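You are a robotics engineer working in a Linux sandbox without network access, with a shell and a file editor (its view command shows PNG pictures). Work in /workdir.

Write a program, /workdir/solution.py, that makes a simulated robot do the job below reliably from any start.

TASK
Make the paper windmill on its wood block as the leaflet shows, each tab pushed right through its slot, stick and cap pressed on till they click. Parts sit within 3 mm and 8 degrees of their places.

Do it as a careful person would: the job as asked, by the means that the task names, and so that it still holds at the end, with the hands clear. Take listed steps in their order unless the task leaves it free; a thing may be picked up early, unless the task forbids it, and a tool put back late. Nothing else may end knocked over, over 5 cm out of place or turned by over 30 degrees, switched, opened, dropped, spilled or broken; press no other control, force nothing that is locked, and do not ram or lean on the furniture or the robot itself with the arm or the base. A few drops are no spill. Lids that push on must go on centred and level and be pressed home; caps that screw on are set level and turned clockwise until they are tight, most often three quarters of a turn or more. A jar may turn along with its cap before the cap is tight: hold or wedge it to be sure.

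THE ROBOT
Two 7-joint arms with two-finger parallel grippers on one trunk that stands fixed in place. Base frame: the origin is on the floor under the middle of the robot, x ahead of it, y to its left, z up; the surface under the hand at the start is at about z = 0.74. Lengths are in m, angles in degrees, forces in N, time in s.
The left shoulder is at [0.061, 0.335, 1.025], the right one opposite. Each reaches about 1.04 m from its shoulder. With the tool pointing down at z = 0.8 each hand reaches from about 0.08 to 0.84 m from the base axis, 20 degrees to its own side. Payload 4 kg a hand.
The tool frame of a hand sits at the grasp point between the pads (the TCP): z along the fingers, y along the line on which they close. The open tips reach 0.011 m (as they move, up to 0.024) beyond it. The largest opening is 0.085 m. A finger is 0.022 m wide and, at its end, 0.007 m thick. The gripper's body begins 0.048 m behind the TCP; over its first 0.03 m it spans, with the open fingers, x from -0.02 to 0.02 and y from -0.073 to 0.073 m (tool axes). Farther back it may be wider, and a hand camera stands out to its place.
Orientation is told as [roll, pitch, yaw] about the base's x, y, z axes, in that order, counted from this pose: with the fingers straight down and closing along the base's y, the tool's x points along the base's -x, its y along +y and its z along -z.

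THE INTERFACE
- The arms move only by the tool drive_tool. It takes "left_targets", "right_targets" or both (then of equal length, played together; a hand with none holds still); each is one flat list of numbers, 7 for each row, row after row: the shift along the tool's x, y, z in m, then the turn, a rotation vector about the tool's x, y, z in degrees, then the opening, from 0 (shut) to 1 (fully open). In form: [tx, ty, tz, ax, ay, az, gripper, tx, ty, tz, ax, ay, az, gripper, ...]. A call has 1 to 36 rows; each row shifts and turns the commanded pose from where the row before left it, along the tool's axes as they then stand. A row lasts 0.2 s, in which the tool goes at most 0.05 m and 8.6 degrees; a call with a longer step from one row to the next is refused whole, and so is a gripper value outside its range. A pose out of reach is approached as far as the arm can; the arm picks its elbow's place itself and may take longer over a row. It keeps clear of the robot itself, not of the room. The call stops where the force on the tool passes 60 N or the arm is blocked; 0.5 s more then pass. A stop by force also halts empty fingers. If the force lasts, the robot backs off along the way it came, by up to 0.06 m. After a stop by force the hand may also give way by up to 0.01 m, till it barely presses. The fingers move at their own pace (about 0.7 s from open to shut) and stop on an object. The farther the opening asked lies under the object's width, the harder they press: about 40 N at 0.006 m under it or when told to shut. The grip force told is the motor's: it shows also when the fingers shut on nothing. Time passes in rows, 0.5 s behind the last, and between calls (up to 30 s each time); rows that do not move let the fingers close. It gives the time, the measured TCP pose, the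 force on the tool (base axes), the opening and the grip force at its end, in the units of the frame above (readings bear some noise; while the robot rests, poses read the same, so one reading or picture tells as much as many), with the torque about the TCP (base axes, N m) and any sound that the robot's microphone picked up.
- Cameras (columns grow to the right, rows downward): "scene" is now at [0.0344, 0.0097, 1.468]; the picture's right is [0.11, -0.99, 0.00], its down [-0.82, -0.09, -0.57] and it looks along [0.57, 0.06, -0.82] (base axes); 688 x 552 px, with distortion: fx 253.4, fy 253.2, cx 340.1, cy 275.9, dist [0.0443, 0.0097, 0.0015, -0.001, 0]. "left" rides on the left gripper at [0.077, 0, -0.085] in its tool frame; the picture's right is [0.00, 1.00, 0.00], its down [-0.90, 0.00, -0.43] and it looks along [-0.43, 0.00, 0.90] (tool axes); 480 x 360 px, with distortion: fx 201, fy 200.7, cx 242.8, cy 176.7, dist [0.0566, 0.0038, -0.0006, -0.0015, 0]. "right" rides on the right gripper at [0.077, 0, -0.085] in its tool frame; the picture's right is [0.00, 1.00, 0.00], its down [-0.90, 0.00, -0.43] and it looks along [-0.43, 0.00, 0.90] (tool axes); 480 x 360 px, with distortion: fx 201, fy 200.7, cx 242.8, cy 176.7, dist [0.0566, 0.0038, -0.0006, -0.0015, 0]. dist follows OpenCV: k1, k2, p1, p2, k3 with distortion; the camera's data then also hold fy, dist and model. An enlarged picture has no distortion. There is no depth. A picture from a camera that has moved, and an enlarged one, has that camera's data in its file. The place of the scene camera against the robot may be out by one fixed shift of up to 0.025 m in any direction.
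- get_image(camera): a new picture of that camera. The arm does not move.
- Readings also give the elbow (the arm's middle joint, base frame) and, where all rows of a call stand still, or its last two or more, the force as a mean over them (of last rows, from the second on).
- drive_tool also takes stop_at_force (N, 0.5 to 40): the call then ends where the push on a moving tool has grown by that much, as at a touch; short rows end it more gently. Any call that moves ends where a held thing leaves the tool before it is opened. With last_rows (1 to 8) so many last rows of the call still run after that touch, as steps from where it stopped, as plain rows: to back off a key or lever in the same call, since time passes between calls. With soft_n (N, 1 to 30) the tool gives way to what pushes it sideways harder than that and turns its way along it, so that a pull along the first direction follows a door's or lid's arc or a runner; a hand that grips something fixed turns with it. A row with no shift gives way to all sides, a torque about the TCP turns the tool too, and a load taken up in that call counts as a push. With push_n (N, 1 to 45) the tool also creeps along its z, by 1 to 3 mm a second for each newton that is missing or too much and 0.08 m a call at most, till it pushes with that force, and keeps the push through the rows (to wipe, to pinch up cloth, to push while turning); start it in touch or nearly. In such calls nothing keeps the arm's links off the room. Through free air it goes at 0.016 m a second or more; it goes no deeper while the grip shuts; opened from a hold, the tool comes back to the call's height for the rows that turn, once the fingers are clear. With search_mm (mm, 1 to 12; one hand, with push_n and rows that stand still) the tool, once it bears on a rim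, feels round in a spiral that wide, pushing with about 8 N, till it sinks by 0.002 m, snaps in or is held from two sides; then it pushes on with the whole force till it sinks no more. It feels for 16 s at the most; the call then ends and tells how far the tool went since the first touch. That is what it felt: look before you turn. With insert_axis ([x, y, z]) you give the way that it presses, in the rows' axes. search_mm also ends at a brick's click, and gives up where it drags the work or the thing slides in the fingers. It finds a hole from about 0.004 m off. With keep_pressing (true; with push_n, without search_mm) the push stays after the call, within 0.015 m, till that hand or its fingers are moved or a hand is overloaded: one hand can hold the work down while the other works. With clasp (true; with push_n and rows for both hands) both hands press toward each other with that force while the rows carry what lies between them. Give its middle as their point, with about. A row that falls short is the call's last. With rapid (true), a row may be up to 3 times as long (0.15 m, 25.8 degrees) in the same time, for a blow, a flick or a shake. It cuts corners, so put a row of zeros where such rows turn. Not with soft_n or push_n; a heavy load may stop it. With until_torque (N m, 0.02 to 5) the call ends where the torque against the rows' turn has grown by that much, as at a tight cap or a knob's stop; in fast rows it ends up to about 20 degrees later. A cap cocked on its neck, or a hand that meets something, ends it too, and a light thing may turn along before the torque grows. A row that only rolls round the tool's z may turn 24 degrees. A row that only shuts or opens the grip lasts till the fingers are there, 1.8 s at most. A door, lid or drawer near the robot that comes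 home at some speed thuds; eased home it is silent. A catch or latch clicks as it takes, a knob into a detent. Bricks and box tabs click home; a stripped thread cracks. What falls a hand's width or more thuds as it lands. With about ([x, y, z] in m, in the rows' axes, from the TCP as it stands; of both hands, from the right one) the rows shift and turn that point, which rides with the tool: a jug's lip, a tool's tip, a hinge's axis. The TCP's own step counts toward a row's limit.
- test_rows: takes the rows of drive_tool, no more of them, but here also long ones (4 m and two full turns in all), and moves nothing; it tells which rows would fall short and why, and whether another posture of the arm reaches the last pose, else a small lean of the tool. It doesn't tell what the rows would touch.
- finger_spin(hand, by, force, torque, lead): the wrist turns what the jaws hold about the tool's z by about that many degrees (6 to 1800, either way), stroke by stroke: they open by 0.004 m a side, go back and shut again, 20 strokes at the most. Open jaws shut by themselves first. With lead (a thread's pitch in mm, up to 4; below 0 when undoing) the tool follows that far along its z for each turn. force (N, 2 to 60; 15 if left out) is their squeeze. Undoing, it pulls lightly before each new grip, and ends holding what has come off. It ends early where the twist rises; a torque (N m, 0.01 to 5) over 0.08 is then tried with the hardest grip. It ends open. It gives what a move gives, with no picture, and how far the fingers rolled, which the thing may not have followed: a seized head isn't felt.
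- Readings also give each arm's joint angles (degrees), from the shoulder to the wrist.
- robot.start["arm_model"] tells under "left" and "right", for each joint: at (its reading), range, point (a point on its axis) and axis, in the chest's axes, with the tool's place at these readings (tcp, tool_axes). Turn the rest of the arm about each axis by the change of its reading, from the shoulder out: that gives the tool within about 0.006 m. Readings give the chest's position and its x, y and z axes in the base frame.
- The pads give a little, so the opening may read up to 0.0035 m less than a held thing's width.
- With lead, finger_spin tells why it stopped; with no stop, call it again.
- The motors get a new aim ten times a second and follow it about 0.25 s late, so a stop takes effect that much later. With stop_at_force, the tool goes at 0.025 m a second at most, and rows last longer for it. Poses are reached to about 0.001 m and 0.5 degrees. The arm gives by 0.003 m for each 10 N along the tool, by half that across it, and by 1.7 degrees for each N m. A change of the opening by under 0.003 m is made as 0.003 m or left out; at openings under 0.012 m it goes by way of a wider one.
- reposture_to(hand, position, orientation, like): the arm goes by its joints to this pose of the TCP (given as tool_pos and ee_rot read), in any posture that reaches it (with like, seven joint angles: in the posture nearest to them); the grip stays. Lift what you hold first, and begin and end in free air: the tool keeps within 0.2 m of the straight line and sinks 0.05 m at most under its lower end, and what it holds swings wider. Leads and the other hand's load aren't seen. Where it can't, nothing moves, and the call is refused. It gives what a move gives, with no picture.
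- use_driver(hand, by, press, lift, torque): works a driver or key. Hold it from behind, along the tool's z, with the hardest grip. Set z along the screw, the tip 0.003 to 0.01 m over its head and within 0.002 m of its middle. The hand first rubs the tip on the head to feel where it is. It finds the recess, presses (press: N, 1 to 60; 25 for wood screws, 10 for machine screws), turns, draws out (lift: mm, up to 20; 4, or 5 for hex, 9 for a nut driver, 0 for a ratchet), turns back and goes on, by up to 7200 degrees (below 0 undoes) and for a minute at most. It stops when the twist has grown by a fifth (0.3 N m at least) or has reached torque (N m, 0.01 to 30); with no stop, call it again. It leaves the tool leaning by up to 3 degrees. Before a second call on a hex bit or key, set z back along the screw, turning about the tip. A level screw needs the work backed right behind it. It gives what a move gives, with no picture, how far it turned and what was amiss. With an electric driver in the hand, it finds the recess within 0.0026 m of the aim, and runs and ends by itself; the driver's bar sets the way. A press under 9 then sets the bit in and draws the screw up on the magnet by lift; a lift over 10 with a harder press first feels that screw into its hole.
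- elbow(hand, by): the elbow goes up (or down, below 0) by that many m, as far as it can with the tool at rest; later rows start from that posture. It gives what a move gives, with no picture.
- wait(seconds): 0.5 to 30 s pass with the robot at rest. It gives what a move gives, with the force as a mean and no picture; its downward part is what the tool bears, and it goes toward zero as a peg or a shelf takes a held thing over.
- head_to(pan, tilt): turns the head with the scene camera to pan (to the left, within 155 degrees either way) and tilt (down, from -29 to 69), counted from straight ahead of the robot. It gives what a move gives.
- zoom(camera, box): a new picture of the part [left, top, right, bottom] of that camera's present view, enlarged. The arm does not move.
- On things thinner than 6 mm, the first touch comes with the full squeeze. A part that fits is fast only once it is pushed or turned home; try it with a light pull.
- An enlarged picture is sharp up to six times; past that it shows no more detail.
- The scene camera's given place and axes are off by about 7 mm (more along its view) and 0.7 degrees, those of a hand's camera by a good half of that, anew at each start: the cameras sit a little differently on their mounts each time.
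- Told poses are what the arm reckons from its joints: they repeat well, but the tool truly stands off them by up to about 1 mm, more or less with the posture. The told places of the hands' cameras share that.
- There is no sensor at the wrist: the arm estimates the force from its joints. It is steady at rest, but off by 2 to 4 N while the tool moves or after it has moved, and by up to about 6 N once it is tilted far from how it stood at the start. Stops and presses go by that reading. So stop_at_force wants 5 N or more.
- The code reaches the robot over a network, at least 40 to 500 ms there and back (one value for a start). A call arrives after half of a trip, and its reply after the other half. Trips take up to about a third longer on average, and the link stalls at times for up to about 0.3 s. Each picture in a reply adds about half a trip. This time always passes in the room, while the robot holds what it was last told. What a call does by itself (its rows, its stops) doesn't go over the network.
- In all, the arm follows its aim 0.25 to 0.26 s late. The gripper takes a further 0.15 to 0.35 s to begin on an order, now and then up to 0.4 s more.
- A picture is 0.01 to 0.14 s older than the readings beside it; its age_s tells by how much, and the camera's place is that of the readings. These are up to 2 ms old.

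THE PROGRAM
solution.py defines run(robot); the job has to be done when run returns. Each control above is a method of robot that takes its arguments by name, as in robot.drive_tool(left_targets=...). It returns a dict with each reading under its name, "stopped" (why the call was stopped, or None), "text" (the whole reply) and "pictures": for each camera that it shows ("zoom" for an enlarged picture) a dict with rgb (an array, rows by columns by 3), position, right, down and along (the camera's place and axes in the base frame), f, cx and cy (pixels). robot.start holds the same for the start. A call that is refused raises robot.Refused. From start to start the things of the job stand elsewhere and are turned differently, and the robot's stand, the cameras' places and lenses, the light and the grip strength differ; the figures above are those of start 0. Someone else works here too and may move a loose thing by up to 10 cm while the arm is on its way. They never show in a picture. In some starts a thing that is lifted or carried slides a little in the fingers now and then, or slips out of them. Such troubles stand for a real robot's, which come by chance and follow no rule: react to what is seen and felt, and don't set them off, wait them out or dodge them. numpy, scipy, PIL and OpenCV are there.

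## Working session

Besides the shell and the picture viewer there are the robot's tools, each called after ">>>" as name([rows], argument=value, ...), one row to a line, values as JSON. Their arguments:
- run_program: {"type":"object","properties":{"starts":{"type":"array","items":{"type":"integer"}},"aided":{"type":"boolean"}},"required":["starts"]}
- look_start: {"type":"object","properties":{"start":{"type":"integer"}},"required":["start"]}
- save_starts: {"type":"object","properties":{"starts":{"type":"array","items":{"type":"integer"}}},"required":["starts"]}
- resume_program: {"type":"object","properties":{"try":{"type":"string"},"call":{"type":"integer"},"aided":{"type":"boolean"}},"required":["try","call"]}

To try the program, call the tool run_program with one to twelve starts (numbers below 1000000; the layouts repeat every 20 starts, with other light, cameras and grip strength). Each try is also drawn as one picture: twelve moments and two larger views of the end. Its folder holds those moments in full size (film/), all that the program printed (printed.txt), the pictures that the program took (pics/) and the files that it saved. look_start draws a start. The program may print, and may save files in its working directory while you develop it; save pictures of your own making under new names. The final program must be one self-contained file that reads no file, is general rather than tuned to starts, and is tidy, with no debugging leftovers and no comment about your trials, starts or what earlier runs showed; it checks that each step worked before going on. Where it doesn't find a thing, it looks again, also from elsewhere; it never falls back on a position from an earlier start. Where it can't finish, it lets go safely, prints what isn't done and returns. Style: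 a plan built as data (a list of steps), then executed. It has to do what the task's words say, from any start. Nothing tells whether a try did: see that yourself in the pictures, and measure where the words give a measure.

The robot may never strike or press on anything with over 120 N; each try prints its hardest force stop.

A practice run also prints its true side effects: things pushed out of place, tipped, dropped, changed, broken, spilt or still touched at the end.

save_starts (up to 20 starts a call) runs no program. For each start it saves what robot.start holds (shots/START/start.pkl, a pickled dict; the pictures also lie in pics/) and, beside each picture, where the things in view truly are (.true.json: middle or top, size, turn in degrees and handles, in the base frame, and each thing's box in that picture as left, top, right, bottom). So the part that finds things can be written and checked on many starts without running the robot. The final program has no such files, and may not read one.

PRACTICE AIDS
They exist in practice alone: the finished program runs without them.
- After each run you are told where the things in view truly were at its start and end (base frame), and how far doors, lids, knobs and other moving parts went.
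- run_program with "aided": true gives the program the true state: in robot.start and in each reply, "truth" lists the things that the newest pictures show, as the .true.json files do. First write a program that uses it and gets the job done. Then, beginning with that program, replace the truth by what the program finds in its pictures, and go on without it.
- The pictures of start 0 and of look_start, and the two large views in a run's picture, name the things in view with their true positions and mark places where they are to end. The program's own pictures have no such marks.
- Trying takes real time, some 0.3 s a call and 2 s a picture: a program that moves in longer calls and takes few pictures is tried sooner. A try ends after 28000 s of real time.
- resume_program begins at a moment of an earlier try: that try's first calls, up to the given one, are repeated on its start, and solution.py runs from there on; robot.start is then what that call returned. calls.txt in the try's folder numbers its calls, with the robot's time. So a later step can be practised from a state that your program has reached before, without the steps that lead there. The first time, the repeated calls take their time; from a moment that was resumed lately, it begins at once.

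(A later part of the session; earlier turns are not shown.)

```bash
cd /workdir && cat src/d_job.py
```

```text
# ---------------------------------------------------------------- the work place

PARKED = Pose(vec(400, -450, 1050), attitude(0, 0, 90), 85.0)
TABLE_HEIGHT = 740.0
# With this lean, a hand's camera looks straight down on what is between the fingertips.
LEAN, PLACING_AZIMUTH = 37.0, 100.0
# A part is taken with one of these leans and put down with the other, which gives it a quarter turn.
TURNING_LEANS, TURNING_BACK = (55.0, -35.0), 5.0


def insist(found, what):
    if found is None:
        raise Failed(f"{what} was not found")
    return found


class Job:
    """The two hands and what has been found out about the work so far."""

    def __init__(self, robot):
        self.link = Link(robot)
        self.left, self.right = Hand(self.link, "left"), Hand(self.link, "right")
        self.board = self.card = self.hub = self.handle = self.pin = None
        self.loose, self.creased, self.shade, self.hold, self.forward = [], set(), 1, None, 0.0
        self.handle_height, self.clicks_before = np.inf, 0

    @property
    def clear_height(self):
        return self.board.origin[2] + 105

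    def floor_under(self, point):
        """The height of the table, the fixture or the flat card under a point."""
        tops = [middle[2] + half[2] for middle, half, azimuth in FIXTURES + [((0, 0, 0), (95, 95, 0), 0)] * (self.hub is None)
                if (np.abs(relative(level_frame(vec(*middle), azimuth), relative(self.board, point))) < np.add(half, 3))[:2].all()]
        return self.board.origin[2] + max([TABLE_TOP, *tops])

    def obstacles(self, floor, apart_from):
        """What stands above the level `floor`, as boxes; a loose part at `apart_from` is left out."""
        boxes = [Box(level_frame(within(self.board, *middle), facing(self.board) + azimuth), half)
                 for middle, half, azimuth in FIXTURES]
        boxes.append(Box(level_frame(self.card.origin - UP * 30, facing(self.card) + 45), (101, 101, 30 + 41 * bool(self.creased))))
        boxes += [Box(level_frame(part.middle, turn), (9, 3.8, 9)) for part in self.loose for turn in (0, 45, 90, 135)
                  if np.linalg.norm(flat(part.middle - apart_from)) > 12]
        return [box for box in boxes if box.frame.origin[2] + box.half[2] > floor + 0.5]

    def look_down(self, hand, point, rot, radius, distance=175.0):
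        """An enlarged picture of a point from straight above it."""
        goal = hand.viewpoint(point + UP * distance, rot, 85.0 if distance > 200 else 60.0)
        near = np.linalg.norm(flat(goal.tip - hand.pose.tip)) < 100 and np.linalg.norm(rotvec_of(rot @ hand.rot.T)) < 10
        hand.travel(goal, -np.inf if near else self.clear_height)
        return hand.look(point, radius)

    def surveys(self):
        """Wide pictures of the place of the loose parts first, then of the rest of the table."""
        for x, y, azimuth in ((0, 200, 90), (30, 230, 130), (0, -20, 90), (0, -240, 90), (-60, 200, 60)):
            eye = within(self.board, x, y, 350)
            self.left.travel(self.left.viewpoint(eye, attitude(azimuth, 14)), self.clear_height)
            view = self.left.snap()
            under = at_height(eye, self.board.origin[2] + BOARD_TOP + 7)
            self.loose = [Part(kind, middle, None, 0.0) for kind in (BEAD, CAP) for middle, _, _ in blobs(view, kind, under, 280, 1.0)
                          if self.pin is None or np.linalg.norm(flat(view.towards(middle, self.pin[2] + 15) - self.pin)) > 25]
            yield view


def calibrate(hand, card, attitudes):
    """Look at the card from several sides, to learn where it is and how the camera sits on the hand."""
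    views, guesses = [], []
    for rot in attitudes:
        pose = hand.viewpoint(card.origin, rot)
        _, down, along = hand.eye(pose)[1].T
        hand.travel(shifted(pose, -220 * unit(along - 0.15 * down)))
        view = hand.look(card.origin, 85)
        found = find_hub(view, card.origin, 80)
        if found is not None:
            card = turned_nearest(found, facing(card))
            views.append(view)
            guesses.append(card)
    if len(views) < len(attitudes) - 1:
        raise Failed(f"the {hand.side} camera did not see the card")
    card, hand.mount = fit_card(views, guesses, calibrate=True)
    return card


def sight_card(job):
    """Roughly where the card lies, from the head or else from the left hand."""
    near = vec(500, 60, TABLE_HEIGHT - TABLE_TOP)
    for box in ([190, 190, 490, 380], [100, 130, 400, 370], [290, 130, 590, 370]):
        card = find_hub(View(job.link.call("zoom", camera="scene", box=box)["pictures"]["zoom"]), near, 250)
        if card is not None:
            return card
    for y in (0, 150, -150):
        card = find_hub(job.look_down(job.left, near + vec(0, y, 0), attitude(110, 20), 200, 300), near + vec(0, y, 0), 200)
        if card is not None:
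            return card
    raise Failed("the card was not found")


def find_work(job):
    job.right.travel(PARKED)
    card = turned_nearest(sight_card(job), -45)
    job.left.joints.left_bound = card.origin[1] + 440
    attitudes = [attitude(90, 30, 0), attitude(0, 0, 90), attitude(0, 0, 0), attitude(0, 0, -90), attitude(80, 35)]
    job.card = calibrate(job.left, card, attitudes)
    job.board = level_frame(job.card.origin, facing(job.card) + 45)


# ---------------------------------------------------------------- the stick

def see_handle(job, lean):
    handle = job.handle or level_frame(within(job.board, 0, -308, BLOCK_TOP), facing(job.board) - 90)
    for distance, radius in ((175, 45), (260, 90), (175, 45)):
        view = job.look_down(job.left, within(handle, 32, 0), attitude(facing(handle) + 180, lean), radius, distance)
        found = find_handle(view, handle)
        if found is not None and distance < 200 and np.linalg.norm(found.origin - handle.origin) < 10:
            return found
        handle = found or handle
    raise Failed("the handle was not found")


def stick_on(handle):
    return Frame(within(handle, HANDLE_PEG - STICK_HOLES[0], 0, STICK_THICK), handle.axes)


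def stick_grip(stick, lean, depth):
    """The hand across the stick between its holes, its lowest corner `depth` under the stick's top."""
    rot = attitude(facing(stick) + 180, lean)
    return Pose(within(stick, 30, 0, -depth) + 11 * rot[:, 0], rot, 12.0)


def lay_stick_back(job, stick, rest):
    """Carry a stick that lies astray back to its rails, by its pin."""
    def grip(frame, turn, gap=0.0):
        return Pose(within(frame, STICK_PIN, 0, PIN_LENGTH - 12), attitude(facing(frame) + turn, 0), gap)

    hand = job.left
    turn = max(range(0, 360, 30), key=lambda turn: hand.joints.ease(grip(stick, turn), grip(rest, turn)))
    ready = opened(grip(stick, turn), 24)
    hand.travel(shifted(ready, UP * 20), job.clear_height)
    hand.bear_down(ready, 4)
    hand.take(0, PIN_WIDTH, "the pin")
    # It may lie partly under the card's rim.
    hand.rise(14, 5)
    hand.go(shifted(hand.pose, 30 * unit(flat(stick.origin - job.card.origin))), step=8)
    hand.travel(shifted(grip(rest, turn), UP * 8), job.clear_height)
    hand.feel(shifted(grip(rest, turn), -UP * 3))
    hand.rise(1)
    hand.release(24)
    hand.rise(30)


def sight_stick(job, top):
    """The stick's frame wherever it lies at about that height; x runs from the pin to the holes."""
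    for view in job.surveys():
        for rough in stick_outlines(view, at_height(view.origin, top), 130):
            stick = find_holes(view, rough, 7, either_way=True)
            if stick is None:
                close = job.look_down(job.left, rough.origin, attitude(PLACING_AZIMUTH, 25), 85, 240)
                stick = find_holes(close, rough, 7, either_way=True)
            if stick is not None:
                return stick
    raise Failed("the stick was not found")


def see_stick(job):
    """The stick's frame on its rails, to which it is brought back if it has left them."""
    rest = level_frame(within(job.board, 2, 165, RAIL_TOP + STICK_THICK), facing(job.board))
    for _ in range(3):
        stick = sight_stick(job, rest.origin[2])
        note("stick seen", relative(rest, stick.origin), facing(stick))
        if np.linalg.norm(stick.origin - rest.origin) < 8 and abs(wrap(facing(stick) - facing(rest))) < 8:
            return stick
        lay_stick_back(job, stick, rest)
    raise Failed("the stick could not be laid back on its rails")


def set_stick(job):
    """Take the stick and set its holes over the handle's pegs."""
    hand = job.left
    stick = see_stick(job)
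    rough = stick_on(level_frame(within(job.board, 0, -308, BLOCK_TOP), facing(job.board) - 90))
    lean = max((15, 20, 25, 30, 35), key=lambda a: min(hand.joints.ease(stick_grip(stick, a, 0), stick_grip(rough, a, 0)), 25) - a / 4)
    job.handle = job.handle or see_handle(job, lean)
    view = job.look_down(hand, within(stick, 38, 0), attitude(facing(stick) + 180, lean), 40, 165)
    stick = insist(find_holes(view, stick, 12), "the stick")
    note("stick", stick.origin, facing(stick), "lean", lean)
    grip = stick_grip(stick, lean, STICK_THICK + 2)
    hand.settle(shifted(opened(grip, 30), UP * 10))
    hand.bear_down(opened(grip, 30), 3)
    hand.take(grip.gap, 2 * STICK_HALF[1], "the stick")
    held, goal, job.clicks_before = hand.pose, stick_on(job.handle), job.link.clicks
    hand.rise(20, 5)
    for miss in ((0, 0), (0.5, 0), (-0.5, 0)):
        hand.travel(shifted(carrying(held, stick, goal), goal.axes @ vec(0, 36, 22)), goal.origin[2] + 22)
        guess = carried(stick, held, hand.pose)
        stick, held = insist(find_holes(hand.look(within(guess, 38, 0), 35), guess, 8), "the stick in the hand"), hand.pose
        note("in hand", relative(guess, stick.origin), facing(stick) - facing(guess))
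        stick = stick._replace(origin=at_height(stick.origin, guess.origin[2]))
        seat = shifted(carrying(held, stick, goal), goal.axes @ vec(*miss, 0))
        hand.settle(shifted(seat, UP * 8))
        left = hand.bear_down(seat)
        note("stick down", hand.pose.tip - seat.tip, hand.reading("wrist_force"), job.link.clicks)
        if left < 3.9:
            hand.rise(0.5)
            hand.release(28)
            hand.rise(12)
            return
        hand.rise(15, 5)
    raise Failed("the stick did not go over the pegs")


def press_stick(job):
    stick = stick_on(job.handle)
    press_home(job, within(stick, 38, 0), job.left.rot, "the stick")


def locate_pin(job):
    stick = stick_on(job.handle)
    for azimuth in (PLACING_AZIMUTH, PLACING_AZIMUTH + 30):
        job.pin = find_pin(job.look_down(job.left, within(stick, STICK_PIN, 0), attitude(azimuth, LEAN), 30), stick)
        if job.pin is not None:
            note("pin", job.pin, relative(stick, job.pin))
            return
    raise Failed("the pin was not found")


def press_home(job, top, rot, what):
    """Press straight down with the shut fingers until it has clicked; `top` is where the pressed spot ends up."""
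    hand, home, lag = job.left, Pose(top + 11 * rot[:, 0], rot, 0.0), np.zeros(3)
    hand.grip(0)
    hand.settle(shifted(home, UP * 8))
    # The arm gives, so each push adds to the one before; their sum is taken back along the same line.
    for depth in (5, 7, 8.5, 10):
        goal = Pose(home.tip - UP * depth, hand.rot, 0.0)
        stopped = hand.move(goal, goal, goal, step=2.5)
        lag = 0 * lag if stopped else lag + goal.tip - hand.pose.tip
        note("press", depth, hand.pose.tip - home.tip, hand.reading("wrist_force"), job.link.clicks)
        if job.link.clicks > job.clicks_before:
            break
    hand.go(shifted(hand.pose, -lag), shifted(hand.pose, UP * 30 - lag), step=6)
    note("pressed", hand.pose.tip - home.tip)
    if job.link.clicks == job.clicks_before:
        raise Failed(f"{what} did not click")


# ---------------------------------------------------------------- the handle

def handle_pose(job, height, gap=0.0, along=0.0, across=0.0):
    """The right hand near the handle's free end, its lowest corner at that height over the handle's top."""
    rot = attitude(facing(job.handle), 20)
    return Pose(within(job.handle, 150 + along, across, height) + 11 * rot[:, 0], rot, gap)


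def lay_handle_back(job):
    """Push the handle against the head of its pocket and work its free end down into the other one."""
    hand = job.right
    hand.go(handle_pose(job, 20), handle_pose(job, 20, 30), step=8)
    hand.settle(handle_pose(job, -3, 30))
    hand.grip(4)
    hand.go(*(handle_pose(job, height, 4, along, across) for height, along, across in
              ((-3, -9, 0), (-9, -9, 0), (-9, -9, 4), (-9, -9, -4), (-9, -9, 0), (-6, -3, 0))), step=1.5)
    hand.release(30)
    hand.rise(30)


def hold_handle(job):
    """Press the handle into its pockets, since a side push on the pin would lever it out; feel that it lies in them."""
    hand = job.right
    for _ in range(3):
        if not hand.pressing:
            hand.travel(handle_pose(job, 9), job.clear_height)
            hand.press(8)
        job.handle_height = min(job.handle_height, hand.pose.tip[2])
        note("handle", hand.pose.tip - handle_pose(job, 0).tip, hand.pose.tip[2] - job.handle_height, hand.reading("wrist_force"))
        if hand.pose.tip[2] < job.handle_height + 1.8:
            return
        let_handle_go(job)
        lay_handle_back(job)
    raise Failed("the handle has come out of its pocket")


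def let_handle_go(job):
    if job.right.pressing:
        job.right.rise(35, 6)


# ---------------------------------------------------------------- the beads and the cap

def part_grip(job, part, azimuth, lean, back=0.0, lift=0.0):
    """The hand on a part, its lowest corner `back` from the part's middle towards the wrist."""
    rot, side = attitude(azimuth, lean), np.sign(lean)
    corner = at_height(part.middle, job.floor_under(part.middle) + part.kind.bare + lift) + side * back * heading(azimuth)
    return Pose(corner + side * 11 * rot[:, 0], rot, part.kind.width - 6)


def best_grip(job, part, stances, backs=(0, 3, 6)):
    """Among these (azimuth, lean), the grip with most room for hand and arm: (merit, pose, azimuth, lean)."""
    boxes, rated = job.obstacles(job.floor_under(part.middle), part.middle), []
    for azimuth, lean in stances:
        grips = {(back, lift): part_grip(job, part, azimuth, lean, back, lift) for back in backs for lift in (0, 2.5)}
        room, grip = max(((min(clearance(opened(grip, part.kind.width + 10), boxes), 4) - (back - backs[0]) / 6 - lift / 3, grip)
                          for (back, lift), grip in grips.items()), key=lambda rating: rating[0])
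        ease = job.left.joints.ease(grip, shifted(grip, UP * 60))
        rated.append((min(room, ease / 4) + min(ease, 30) / 30 - abs(wrap(azimuth - PLACING_AZIMUTH)) / 400, grip, azimuth, lean))
    return max(rated, key=lambda rating: rating[0])


def upright_grip(job, part):
    return best_grip(job, part, [(azimuth, LEAN) for azimuth in range(-180, 180, 15)])


def inspect(job, part):
    """Look at a part from straight above, to learn exactly where and how it stands."""
    rot, near = upright_grip(job, part)[1].rot, part.middle
    for radius in (28, 60, 28):
        near = at_height(near, job.floor_under(near) + 8)
        view = job.look_down(job.left, near, rot, radius)
        found = blobs(view, part.kind, near, radius, 0.25)
        if found and radius < 30 and np.linalg.norm(found[0][0] - near) < 8:
            seen = insist(describe(view, part.kind, found[0][0]), f"the {part.kind.name}")
            height = part.kind.width if seen.stance == "lying" else part.kind.height
            return seen._replace(middle=at_height(seen.middle, job.floor_under(seen.middle) + height / 2))
        near = found[0][0] if found else near
    raise Failed(f"the {part.kind.name} was not found")


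def find_part(job, kind):
    """The loose part of this kind that is easiest to take."""
    for _ in job.surveys():
        found = [part for part in job.loose if part.kind is kind]
        if found:
            return inspect(job, max(found, key=lambda part: upright_grip(job, part)[0]))
    raise Failed(f"the {kind.name} was not found")


def take(job, part, grip):
    """Shut the fingers on a part and lift it."""
    hand, ready = job.left, opened(grip, part.kind.width + 10)
    near = np.linalg.norm(flat(ready.tip - hand.pose.tip)) < 30 and np.linalg.norm(rotvec_of(ready.rot @ hand.rot.T)) < 5
    hand.travel(shifted(ready, UP * 20), -np.inf if near else job.clear_height)
    if hand.feel(ready, step=4):
        raise Failed(f"something is in the way beside the {part.kind.name}")
    hand.settle(ready)
    hand.take(grip.gap, part.kind.width, f"the {part.kind.name}")
    note("take", hand.pose.tip - grip.tip, hand.width)
    hand.rise(30)
    return hand.taken_at


def turning_place(job, part):
    """A free spot on the board, and an azimuth, at which the hand can lean far either way."""
    rated = []
    for x, y in product((-120, 0, 90), (-160, 215, 265)):
        spot = part._replace(middle=within(job.board, x, y, BOARD_TOP + 8))
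        boxes = job.obstacles(spot.middle[2] - 8, part.middle)
        for azimuth in range(0, 360, 30):
            grips = [opened(part_grip(job, spot, azimuth, lean, TURNING_BACK), 45) for lean in TURNING_LEANS]
            if min(clearance(grip, boxes) for grip in grips) > 8 and clearance(Pose(spot.middle, DOWNWARD, 20.0), boxes) > 8:
                rated.append((min(job.left.joints.ease(*grips), 25) - np.linalg.norm(spot.middle - part.middle) / 100, spot, azimuth))
    if not rated:
        raise Failed(f"there is no room to turn the {part.kind.name} over")
    return max(rated, key=lambda rating: rating[0])[1:]


def set_aside(job, part, grip, lean):
    """Take a part and put it down on a free spot with that lean; returns the part as it then stands, and its turn."""
    hand = job.left
    spot, azimuth = turning_place(job, part)
    held, rot = take(job, part, grip), attitude(azimuth, lean)
    down = Pose(spot.middle + rot @ held.rot.T @ (held.tip - part.middle), rot, held.gap)
    lowest = min(outline(down)[:, 2].min(), spot.middle[2] - max(part.kind.height, part.kind.width) / 2)
    down = shifted(down, UP * (job.floor_under(spot.middle) - lowest))
    hand.travel(shifted(down, UP * 6), job.clear_height)
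    hand.feel(shifted(down, -UP * 3), 8)
    hand.rise(1)
    hand.release(part.kind.width + 10)
    hand.rise(30)
    return inspect(job, spot), rot @ held.rot.T


def stand_up(job, part):
    """Turn a part over, a quarter turn at a time, until it stands upright."""
    top = None
    for _ in range(6):
        if part.stance == "upright":
            return part
        lying = part.stance == "lying"
        azimuths, top = ((part.azimuth, part.azimuth + 180), top) if lying else (range(0, 360, 15), -UP)
        stances = [(a, lean) for a in azimuths for lean in TURNING_LEANS if top is None or not lying or heading(a) @ top * lean > 0]
        merit, grip, _, lean = best_grip(job, part, stances, (TURNING_BACK,))
        end_lean = sum(TURNING_LEANS) - lean
        if merit < 1:
            _, grip, _, end_lean = best_grip(job, part, list(product(azimuths, (10, 25))))
        note("turn", merit, lean, end_lean)
        part, turn = set_aside(job, part, grip, end_lean)
        top = None if top is None else turn @ top
    raise Failed(f"the {part.kind.name} could not be stood upright")


def see_held(job, part, held):
    """Where the middle of the part in the hand now is."""
    hand = job.left
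    guess = carried(level_frame(part.middle, 0), held, hand.pose).origin
    top = guess + UP * (part.kind.height / 2 - 1)
    found = blobs(hand.look(top, 22), part.kind, top, 16, 0.15)
    if not found or not hand.holds(part.kind.width):
        raise Failed(f"the {part.kind.name} has slipped out of the fingers")
    note("held", found[0][0] - top, found[0][1].sum() * 0.15 ** 2)
    return at_height(found[0][0], guess[2])


def on_pin(job, view, kind, rest):
    """Whether such a part is seen on the pin; its middle tells where the pin now stands."""
    top = job.pin + UP * (rest + kind.height - 1)
    found = [middle for middle, _, _ in blobs(view, kind, top, 16, 0.2) if np.linalg.norm(middle - top) < 3.5]
    note("on pin", [(b[0] - top, b[1].sum() * 0.04) for b in blobs(view, kind, top, 16, 0.2)])
    job.pin = at_height(found[0], job.pin[2]) if found else job.pin
    return bool(found)


def thread_part(job, kind, rest):
    """Put a part on the pin; its foot ends `rest` above the stick."""
    hand, job.clicks_before = job.left, job.link.clicks
    part = stand_up(job, find_part(job, kind))
    held = take(job, part, upright_grip(job, part)[1])
    seat = job.pin + UP * (rest + kind.height / 2)
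    entry = PIN_LENGTH - rest
    rot = attitude(PLACING_AZIMUTH, LEAN)
    goal = Pose(seat + rot @ held.rot.T @ (held.tip - part.middle), rot, held.gap)
    hand.travel(shifted(goal, UP * (entry + 8)), job.clear_height)
    hand.settle(shifted(goal, UP * (entry + 6)))
    goal = shifted(hand.pose, seat - see_held(job, part, held))
    hand.settle(shifted(goal, UP * (entry + 2)))
    left = hand.bear_down(shifted(goal, UP * (entry - 5)))
    note("entered", left, hand.pose.tip - goal.tip - UP * entry, hand.reading("wrist_force"))
    if left > 3:
        raise Failed(f"the {kind.name} did not go on the pin")
    hand.feel(shifted(hand.pose, UP * (goal.tip[2] + 1.3 - hand.pose.tip[2])), 12, 3)
    note("down", hand.pose.tip - goal.tip, hand.reading("wrist_force"), job.link.clicks)
    hand.release(kind.width + 5)
    hand.rise(45)
    if not on_pin(job, hand.look(seat, 22), kind, rest):
        raise Failed(f"the {kind.name} is not on the pin")
```

```bash
cd /workdir && cat src/e_card.py src/z_plan.py; cat dev/dbg.py; cat /tmp/so.py; cat /tmp/l.py
```

```text
# ---------------------------------------------------------------- the card onto the pin

# The card is pinched at this point of its rim, on the strip that does not fold.
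PINCH_AT, PINCH_DEPTH, PINCH_TILT = (113.6, -25.9), 16.0, 10.0


def under_rim(card, azimuth, tilt, depth, lift):
    """The open hand lying nearly level, its lower finger `depth` under the card's rim and raising it by `lift`."""
    rot = attitude(azimuth, 90 - tilt, 90)
    upward = rot[:, 1] * np.sign(rot[2, 1])
    rim = within(card, *PINCH_AT, lift - CARD_THICK) - heading(azimuth) * lift ** 2 / 330
    return Pose(rim + rot[:, 2] * depth + upward * 10, rot, 20.0)


def see_card(view, guess, level=True):
    """The card's frame from one picture."""
    found = insist(find_hub(view, guess.origin, 25), "the card")
    guess = Frame(found.origin, turned(UP * wrap(facing(found) - facing(guess), 90)) @ guess.axes)
    return fit_card([view], [guess], level=level)[0]


def look_at_pad(job, radius):
    return job.look_down(job.left, job.board.origin, attitude(PLACING_AZIMUTH, 25), radius, 240)


def clear_card(job):
    """Take away any bead that has fallen on the card."""
    for middle, _, _ in blobs(look_at_pad(job, 140), BEAD, job.card.origin + UP * BEAD.height / 2, 100, 0.5):
        part = inspect(job, Part(BEAD, middle, None, 0.0))
        if part.stance != "upright":
            stand_up(job, part)
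        elif part.middle[2] > job.card.origin[2]:
            set_aside(job, part, upright_grip(job, part)[1], LEAN)


def drag_card_back(job):
    """Drag a card that has slid off its pad back on, with the shut fingertips on its hub."""
    hand, near = job.left, within(job.board, 0, -70, -5)
    job.right.travel(PARKED, job.clear_height)
    card = insist(find_hub(job.look_down(hand, near, attitude(PLACING_AZIMUTH, 25), 200, 300), near, 190), "the card")
    note("astray", relative(job.board, card.origin), facing(card), truth(job.link, "windmill card"))
    if np.linalg.norm(flat(card.origin - job.board.origin)) > 70:
        raise Failed("the card lies too far off its pad to be dragged back unharmed")
    hand.travel(Pose(card.origin + UP * 45, attitude(PLACING_AZIMUTH, 0), 0.0), job.clear_height)
    hand.feel(shifted(hand.pose, -UP * 65), 6, 4)
    note("touch", relative(job.board, hand.pose.tip))
    hand.go(shifted(hand.pose, flat(job.board.origin - card.origin)), step=4, push_n=8)
    note("dragged", relative(job.board, hand.pose.tip), hand.reading("wrist_force"))
    hand.rise(60)


def see_card_on_pad(job):
    for _ in range(4):
        view = look_at_pad(job, 85)
        if find_hub(view, job.board.origin, 14) is not None:
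            return turned_nearest(see_card(view, job.card._replace(origin=job.board.origin)), facing(job.board) - 45)
        drag_card_back(job)
    raise Failed("the card could not be brought back onto its pad")


def take_card(job):
    """Slip a finger under the card's rim, raise the rim until the hand lies in the card's plane, and pinch it."""
    hand = job.right
    card = job.card = see_card_on_pad(job)
    note("card", card.origin - job.board.origin, facing(card))
    card = card._replace(origin=at_height(card.origin, job.board.origin[2]))
    job.left.travel(shifted(job.left.pose, vec(0, 100, 100)))
    azimuth = facing(card) - 33
    entry = under_rim(card, azimuth, 33, PINCH_DEPTH + 3, -1.5)
    hand.travel(shifted(entry, 36 * heading(azimuth) + UP * 15), job.clear_height + 20)
    hand.settle(shifted(entry, 36 * heading(azimuth)))
    hand.go(entry, step=8)
    hand.go(*(under_rim(card, azimuth, 33 + s * (PINCH_TILT - 33), PINCH_DEPTH + 3 - 3 * s, 25 * s)
              for s in (0.25, 0.5, 0.75, 1, 1)), step=3, turn=3)
    hand.take(0, CARD_THICK, "the card")
    note("pinch", hand.width, hand.reading("wrist_force"))
    axes = turned(heading(azimuth + 90) * -PINCH_TILT) @ card.axes
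    return Frame(hand.pose.tip - hand.rot[:, 2] * (PINCH_DEPTH + 1) - axes @ vec(*PINCH_AT, -CARD_THICK / 2), axes)


def overlook(job):
    """A picture from high above the pin, where the left hand is clear of the card."""
    job.left.travel(job.left.viewpoint(job.pin + UP * 290, attitude(PLACING_AZIMUTH, LEAN), 60.0))


def thread_card(job):
    """Bring the card's hole over the pin under the left hand's camera, and slide it about on the pin until it drops."""
    hand = job.right
    overlook(job)
    if not on_pin(job, job.left.look(job.pin, 20), BEAD, 0.0):
        raise Failed("the first bead is not on the pin")
    top, card, held = job.pin + UP * PIN_LENGTH, take_card(job), hand.pose
    goal = carrying(held, card, Frame(top + UP * 12, turned(UP * wrap(facing(job.board) - 55 - facing(card))) @ card.axes))
    hand.rise(30, 6)
    hand.go(*(pose._replace(tip=at_height(pose.tip, top[2] + 65)) for pose in (held, goal)), goal, step=25, turn=4)
    overlook(job)

    def sight():
        guess = carried(card, held, hand.pose)
        seen = see_card(job.left.look(guess.origin, 85), guess, level=False)
        note("card in hand", seen.origin - guess.origin, rotvec_of(seen.axes @ guess.axes.T), seen.origin - top)
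        return seen, hand.pose

    for height in (5, 2):
        card, held = sight()
        hand.settle(shifted(held, top + UP * height - card.origin))
    hand.bear_down(shifted(held, top - UP * 7 - card.origin))
    for miss in [np.zeros(3)] * 2 + [radius * heading(azimuth) for radius in (1.3, 2.4) for azimuth in range(0, 360, 90)]:
        card, held = sight()
        if card.origin[2] < top[2] - 3.5:
            break
        hand.go(*[shifted(held, flat(top + miss - card.origin))] * 2, step=1)
    else:
        raise Failed("the card did not go on the pin")
    hand.go(shifted(hand.pose, -UP * 5), step=1.5)
    hand.release(14)
    hand.go(shifted(hand.pose, -flat(hand.rot[:, 2]) * 45), step=5)
    hand.rise(70)
    job.card = level_frame(job.pin + UP * BEAD_REST, facing(card))


def see_threaded_card(job):
    overlook(job)
    card = see_card(job.left.look(job.card.origin, 85), job.card, level=False)
    note("card left", card.origin - job.card.origin, rotvec_of(card.axes @ job.card.axes.T))
    if np.linalg.norm(card.origin - job.card.origin) > 5:
        raise Failed("the card does not lie on the bead")
    job.card = level_frame(at_height(card.origin, job.card.origin[2]), facing(card))


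# ---------------------------------------------------------------- the plan

Step = namedtuple("Step", "what action arguments")
TRIES = 4

PLAN = [
    Step("find the card and the board", find_work, ()),
    Step("set the stick on the handle's pegs", set_stick, ()),
    Step("press the stick on", press_stick, ()),
    Step("find the pin", locate_pin, ()),
    Step("hold the handle down", hold_handle, ()),
    Step("put the first bead on the pin", thread_part, (BEAD, 0.0)),
    Step("let the handle go", let_handle_go, ()),
    Step("see that nothing lies on the card", clear_card, ()),
    Step("put the card on the pin", thread_card, ()),
    Step("feel that the handle lies in its pockets", hold_handle, ()),
    Step("see that the card lies on the bead", see_threaded_card, ()),
    Step("measure the card on the pin", measure_card, ()),
    *(Step(f"fold vane {number + 1} and push its tab through its slot", fold_vane, (number,)) for number in range(4)),
    Step("turn the wheel to stand as on the leaflet", true_up, ()),
    Step("hold the handle down again", hold_handle, ()),
    Step("find the pin in the wheel", see_wheel, ()),
    Step("put the second bead on the pin", thread_part, (BEAD, BEAD_REST)),
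    Step("put the cap on the pin", thread_part, (CAP, CAP_REST)),
    Step("press the cap on", press_cap, ()),
    Step("let the handle go again", let_handle_go, ()),
    Step("check the windmill", check_windmill, ()),
]


def let_go(job, hands):
    """Put back what these hands still hold, and lift them off the work."""
    for hand in hands:
        try:
            if hand.pressing:
                hand.ease_off()
            if hand.taken_at is not None and hand.width > hand.gap + 0.5:
                hand.travel(shifted(hand.taken_at, UP * 8), job.clear_height)
                hand.bear_down(shifted(hand.taken_at, UP * 1), 2)
            if hand.taken_at is not None:
                hand.release(hand.gap + 16)
                hand.go(drawn_back(hand.pose, 35), step=6)
            if job.board is not None and hand.pose.tip[2] < job.clear_height - 5:
                hand.rise(job.clear_height - hand.pose.tip[2], 20)
        except Failed as trouble:
            print(f"While letting go: {trouble}.")


def perform(job, step):
    for _ in range(TRIES):
        try:
            step.action(job, *step.arguments)
            return True
        except Failed as trouble:
            print(f"Trying to {step.what}: {trouble}.")
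            let_go(job, [hand for hand in (job.right, job.left) if not hand.pressing])
    return False


def run(robot):
    job = Job(robot)
    for index, step in enumerate(PLAN):
        if not perform(job, step):
            let_go(job, (job.right, job.left))
            print("Not done: " + "; ".join(left.what for left in PLAN[index:]) + ".")
            return
    print("The windmill is finished.")

# ---- development hooks (not part of the final program)
import pickle, os, time
from PIL import Image
_count=[0]; TAG=['']
_call=Link.call
def _logged(self, control, **a):
    r=_call(self, control, **a); _count[0]+=1
    for k,p in (r.get('pictures') or {}).items():
        side=a.get('camera','scene')
        tool=Rotation.from_euler("xyz", self.readings[side+'_ee_rot'], degrees=True).as_matrix() @ DOWNWARD if side!='scene' else np.eye(3)
        os.makedirs('v',exist_ok=True)
        pickle.dump(dict(pic=p,tool=tool,side=side,read={k:v for k,v in self.readings.items() if k!='pictures'}),open('v/%03d_%s.pkl'%(_count[0],TAG[0]),'wb'))
    if control in ('drive_tool','reposture_to','elbow','wait'):
        R=self.readings
        with open('log.txt','a') as f:
            for h in ('left','right'):
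                if h+'_targets' in a or a.get('hand')==h: print(_count[0],TAG[0],R['t'],h[0],len(a.get(h+'_targets',[]))//7,np.round(1000*np.array(R[h+'_tool_pos']),1),R[h+'_ee_rot'],'w',R[h+'_grip_width'],'F',R[h+'_wrist_force'],'J',np.round(R[h+'_joint angles']).astype(int),'E',np.round(1000*np.array(R[h+'_elbow'])).astype(int),r.get('stopped') or '',*[l for l in r['text'].splitlines() if l.startswith('heard')],file=f)
    if r.get('stopped'): print('   call',_count[0],r['stopped'][:90])
    return r
Link.call=_logged
def truth(link,name,all=False):
    o=[t for t in link.readings.get('truth',[]) if t['name']==name]
    return o if all else (o[0] if o else None)
def state(h):
    r=h.link.readings
    print('  ',h.side,'t',r['t'],'tip',h.pose.tip.round(1),'w',round(h.width,1),'F',h.reading('wrist_force'),'J',h.reading('joint angles').round().astype(int))
np.set_printoptions(linewidth=200,suppress=True,precision=2)
def note(*a):
    with open('notes.txt','a') as f: print('#%d'%_count[0],*[round(float(x),2) if isinstance(x,(float,np.floating)) else x for x in a],file=f)
_print=print
def print(*a,**k):
    if 'file' not in k: note(*a)
    _print(*a,**k)
_settle=Hand.settle
def _s(self,goal):
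    n=_count[0]; _settle(self,goal)
    if not self.is_at(goal,1.3): note('settle',_count[0]-n,self.pose.tip-goal.tip,rotvec_of(self.rot@goal.rot.T))
Hand.settle=_s
import base64
def save_job(job,name):
    d={k:(tuple(v) if isinstance(v,(Frame,Hold)) else v) for k,v in job.__dict__.items() if k not in('link','left','right','loose')}
    d={k:('F',v) if isinstance(job.__dict__[k],Frame) else ('V',v) for k,v in d.items()}
    d['_h']={h.side:(h.mount,h.gap,h.joints.__dict__) for h in (job.left,job.right)}; d['_p']=(job.left.pressing,job.right.pressing,job.link.clicks)
    d['_pics']={k:{a:b for a,b in p.items() if a!='rgb'} for k,p in job.link.robot.start['pictures'].items()}
    d['_start']={k:job.link.robot.start[k] for k in ('arm_model','chest position')}; d['_n']=_count[0]; d['_read']={k:v for k,v in job.link.readings.items() if k!='pictures'}
    pickle.dump(d,open('job_%s.pkl'%name,'wb')); note('== saved',name,'t',job.link.readings['t'])
def load_job(robot,blob):
    d=pickle.loads(base64.b64decode(blob)); robot.start.update({**d.pop('_read'),**robot.start,**d.pop('_start')}); robot.start['pictures']=d.pop('_pics'); _count[0]=d.pop('_n')
    job=Job(robot); job.left.pressing,job.right.pressing,job.link.clicks=d.pop('_p',(False,False,0))
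    for side,(m,g,j) in d.pop('_h').items(): h=getattr(job,side); h.mount,h.gap=m,g; h.joints.__dict__.update(j)
    for k,(t,v) in d.items(): setattr(job,k,Frame(*v) if t=='F' else v)
    if job.hold: job.hold=Hold(*job.hold)
    return job
def hinges(job,tag):
    l=job.link.readings; d={t['name']:t for t in l.get('truth',[])}
    n=('first','second','third','fourth')[job.now]
    g=lambda k:d.get('windmill card %s %s'%(n,k),{}).get('now')
    c=d.get('windmill card',{})
    note(str(tag)[:14],*([g('vane'),g('tip'),'tilt',c.get('tilt')] if d else []),'F',round(float(np.linalg.norm(l['right_wrist_force'])),1),'clicks',job.link.clicks,'L',l['left_wrist_force'])
exec(open('/tmp/l.py').read())
import pickle,time
def bar_shape(half):
    return lambda x, y: half - np.hypot(np.maximum(np.abs(x) - STICK_HALF[0] + half, 0), y)
def unred(rgb): return np.clip((rgb[...,1]/(rgb[...,0]+1)-0.5)/0.3,0,1)
def th(ch): return lambda rgb: ndimage.white_tophat(ch(rgb),25)
cases=[]
for s in (60,63,66,69,75,76):
    d='runs/064_start%d'%s; P=pickle.load(open(d+'/job_drop.pkl','rb')); b=P['board'][1][0]
    v=pickle.load(open(sorted(glob.glob(d+'/v/*survey.pkl'))[-1],'rb')); cases.append((s,View(v['pic'],v['tool'],P['_h']['left'][0]),b))
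for n,f,b in [('115a','061_start115/pics/046_left',(425,15)),('115b','061_start115/pics/054_left',(425,15)),('45_62','045_start62/pics/036_left',(475,115)),('45_65','045_start65/pics/041_left',(475,15)),('45_65x','045_start65/pics/036_left',(475,15)),('45_75','045_start75/pics/045_left',(425,15)),('45_73','045_start73/pics/037_left',(475,115))]+[('102',f[5:-4],(475,115)) for f in sorted(glob.glob('runs/052_start102/pics/0*_left.png'))[2:3]]:
    cases.append((n,View(pic('runs/'+f)),vec(*b,776)))
for n,V,b in cases:
    out=[]; t=time.time()
    for ch,half in ((warmth,9),(pale,9),(unred,9),(unred,4),(warmth,4)):
        st,sc=search(V,at_height(V.origin,b[2]-10),np.arange(0,180,3.0),bar_shape(half),(STICK_HALF[0]+6,half+8),th(ch),130,1.2)
        out.append('%.2f(%4d%5d%4d)'%(sc,*(st.origin-b)[:2],facing(st)))
    print('%-6s'%n,*out,'%.1f'%(time.time()-t))
import sys,json,glob,numpy as np
from PIL import Image
src=''.join(open(f).read() for f in sorted(glob.glob('/workdir/src/*.py')))
def note(*a): pass
exec(src)
np.set_printoptions(linewidth=200,suppress=True,precision=2)
def pic(path):
    d=json.load(open(path+'.json')); d['rgb']=np.array(Image.open(path+'.png').convert('RGB')); return d
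```

```bash
cd /workdir && cat /tmp/mm.py; ls runs/064_start60 runs/064_start60/v runs/064_start60/pics | head -80; cat runs/064_start60/printed.txt | cut -c1-300; python3 /tmp/so.py
```

```text
import sys
from PIL import Image, ImageDraw
cols=int(sys.argv[1]); fs=sys.argv[2:]
W,H=400,300
M=Image.new('RGB',(W*cols,H*((len(fs)+cols-1)//cols)))
for i,f in enumerate(fs):
    im=Image.open(f).convert('RGB').resize((W,H)); ImageDraw.Draw(im).text((4,4),f[5:].replace('/pics',''),fill=(255,255,0)); M.paste(im,(i%cols*W,i//cols*H))
M.save('/tmp/m.png')
runs/064_start60:
calls.txt
film
film.png
job_drop.pkl
log.txt
notes.txt
pics
printed.txt
solution.py
v

runs/064_start60/pics:
000_left.json
000_left.png
000_right.json
000_right.png
000_scene.json
000_scene.png
002_zoom.json
002_zoom.png
005_zoom.json
005_zoom.png
007_zoom.json
007_zoom.png
010_zoom.json
010_zoom.png
012_zoom.json
012_zoom.png
016_zoom.json
016_zoom.png
019_left.json
019_left.png
022_zoom.json
022_zoom.png
024_zoom.json
024_zoom.png
040_left.json
040_left.png

runs/064_start60/v:
002_s0.pkl
004_s0.pkl
006_s0.pkl
008_s0.pkl
010_s0.pkl
013_s0.pkl
015_s0.pkl
017_s0.pkl
019_s0.pkl
032_survey.pkl
DROP row 1 155
call 28
Traceback (most recent call last):
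  File "solution.py", line 1925, in run
    mid=1000*np.array(t['middle']); print(mid-job.board.origin,{k:v for k,v in t.items() if k in('turn','tilt','size')})
                      ~^^^^^^^^^^
KeyError: 'middle'
60     0.60(   8  119   0) 0.41(-121   68  90) 0.68(   9  119   0) 0.85(   9  117   0) 0.85(   8  117   0) 5.3
63     0.70(   7  123 168) 0.90(   6  123 168) 0.71(   3  124 170) 0.42(   4  129 171) 0.58(  27  299   0) 5.0
66     0.83(  -1  130 173) 0.93(  -1  130 173) 0.87(   0  130 173) 0.46(   0  135 173) 0.59( -64  298   0) 5.1
69     0.73(   5  156 177) 0.88(   4  156 177) 0.84(   5  156 177) 0.47(   3  151 177) 0.58(  20  299   0) 4.6
75     0.85(   3  129 172) 0.89(   4  129 173) 0.90(   4  129 172) 0.47(   4  125 173) 0.51( -74  301   0) 4.1
76     0.84(   7  113 177) 0.76(   7  116   0) 0.93(   7  113 177) 0.48(   8  118 177) 0.56( -40  299   0) 3.7
115a   0.60(   5  109 169) 0.47( -68  294   0) 0.69(   6  111 172) 0.85(   6  112 171) 0.86(   5  112 170) 3.6
115b   0.64(  10  111 169) 0.42( -62  290   0) 0.74(  11  111 170) 0.75(  10  111 170) 0.77(   9  111 170) 5.1
45_62  0.79(  -2   90 164) 0.42( -55  115  38) 0.43(-121   75  89) 0.44( -56  204  89) 0.58(  69  306   0) 5.1
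45_65  0.84( 110   27 143) 0.60( -18   70  91) 0.64( -17   25  91) 0.43( -18   25  87) 0.53( 110   27 141) 5.2
45_65x 0.38( -20  128  92) 0.41( -18  124  91) 0.41( -17  114  91) 0.43(  47  232  89) 0.56( 163  349   0) 5.0
45_75  0.81(  14  -66 134) 0.64(-119  -24  90) 0.64(-119  -25  90) 0.45(-119  -23  89) 0.53( 103  -15  90) 4.1
45_73  0.76(  92   85 161) 0.42( 110  299   0) 0.38(  31  106  30) 0.43( 134  294   0) 0.54( 159  296   0) 3.7
102    0.91(   6  121 168) 0.87(   5  122 170) 0.91(   6  121 168) 0.48(   7  126 168) 0.58(  81  303   0) 3.6
```

```bash
cd /workdir && ls runs/061_start115/pics | grep png | tr '\n' ' '; cat runs/061_start115/printed.txt | cut -c1-300; cat dev/mkmodel.py
```

```text
000_left.png 000_right.png 000_scene.png 002_zoom.png 008_zoom.png 010_zoom.png 013_zoom.png 015_zoom.png 020_zoom.png 023_left.png 026_zoom.png 028_zoom.png 046_left.png 052_zoom.png 054_left.png 065_left.png 071_zoom.png 073_left.png 076_zoom.png 078_left.png 081_zoom.png 083_zoom.png 085_left.png 088_zoom.png 090_zoom.png 093_left.png Trying to set the stick on the handle's pegs: the left hand was stopped on its way: stopped in row 5 (left hand): the held thing left the tool; the commanded pose is now the measured one.
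Trying to set the stick on the handle's pegs: the left hand was stopped on its way: stopped in row 10 (left hand): the arm was blocked (upper arm on something outside); the commanded pose is now the measured one.
Trying to set the stick on the handle's pegs: the fingers missed the pin.
Trying to set the stick on the handle's pegs: the left hand did not get to where it was sent.
Not done: set the stick on the handle's pegs; press the stick on; find the pin; hold the handle down; put the first bead on the pin; let the handle go; see that nothing lies on the card; put the card on the pin; feel that the handle lies in its pockets; see that the card lies on the bead; measure th
import pickle,sys,base64
s=pickle.load(open('/workdir/shots/%s/start.pkl'%sys.argv[1],'rb'))
d={k:s[k] for k in ('arm_model','chest position')}; d['pictures']={k:{a:b for a,b in p.items() if a!='rgb'} for k,p in s['pictures'].items()}
print("START='%s'"%base64.b64encode(pickle.dumps(d)).decode())
```

```bash
cd /workdir && python3 - <<'E'
from PIL import Image
fs=['runs/064_start60/pics/040_left.png','runs/061_start115/pics/046_left.png','runs/061_start115/pics/052_zoom.png','runs/061_start115/pics/054_left.png']
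M=Image.new('RGB',(1440,1080))
for i,f in enumerate(fs):
    M.paste(Image.open(f).convert('RGB').resize((720,540),Image.BICUBIC),(i%2*720,i//2*540))
M.save('/tmp/m.png')
E
```

```text
(no output)
```

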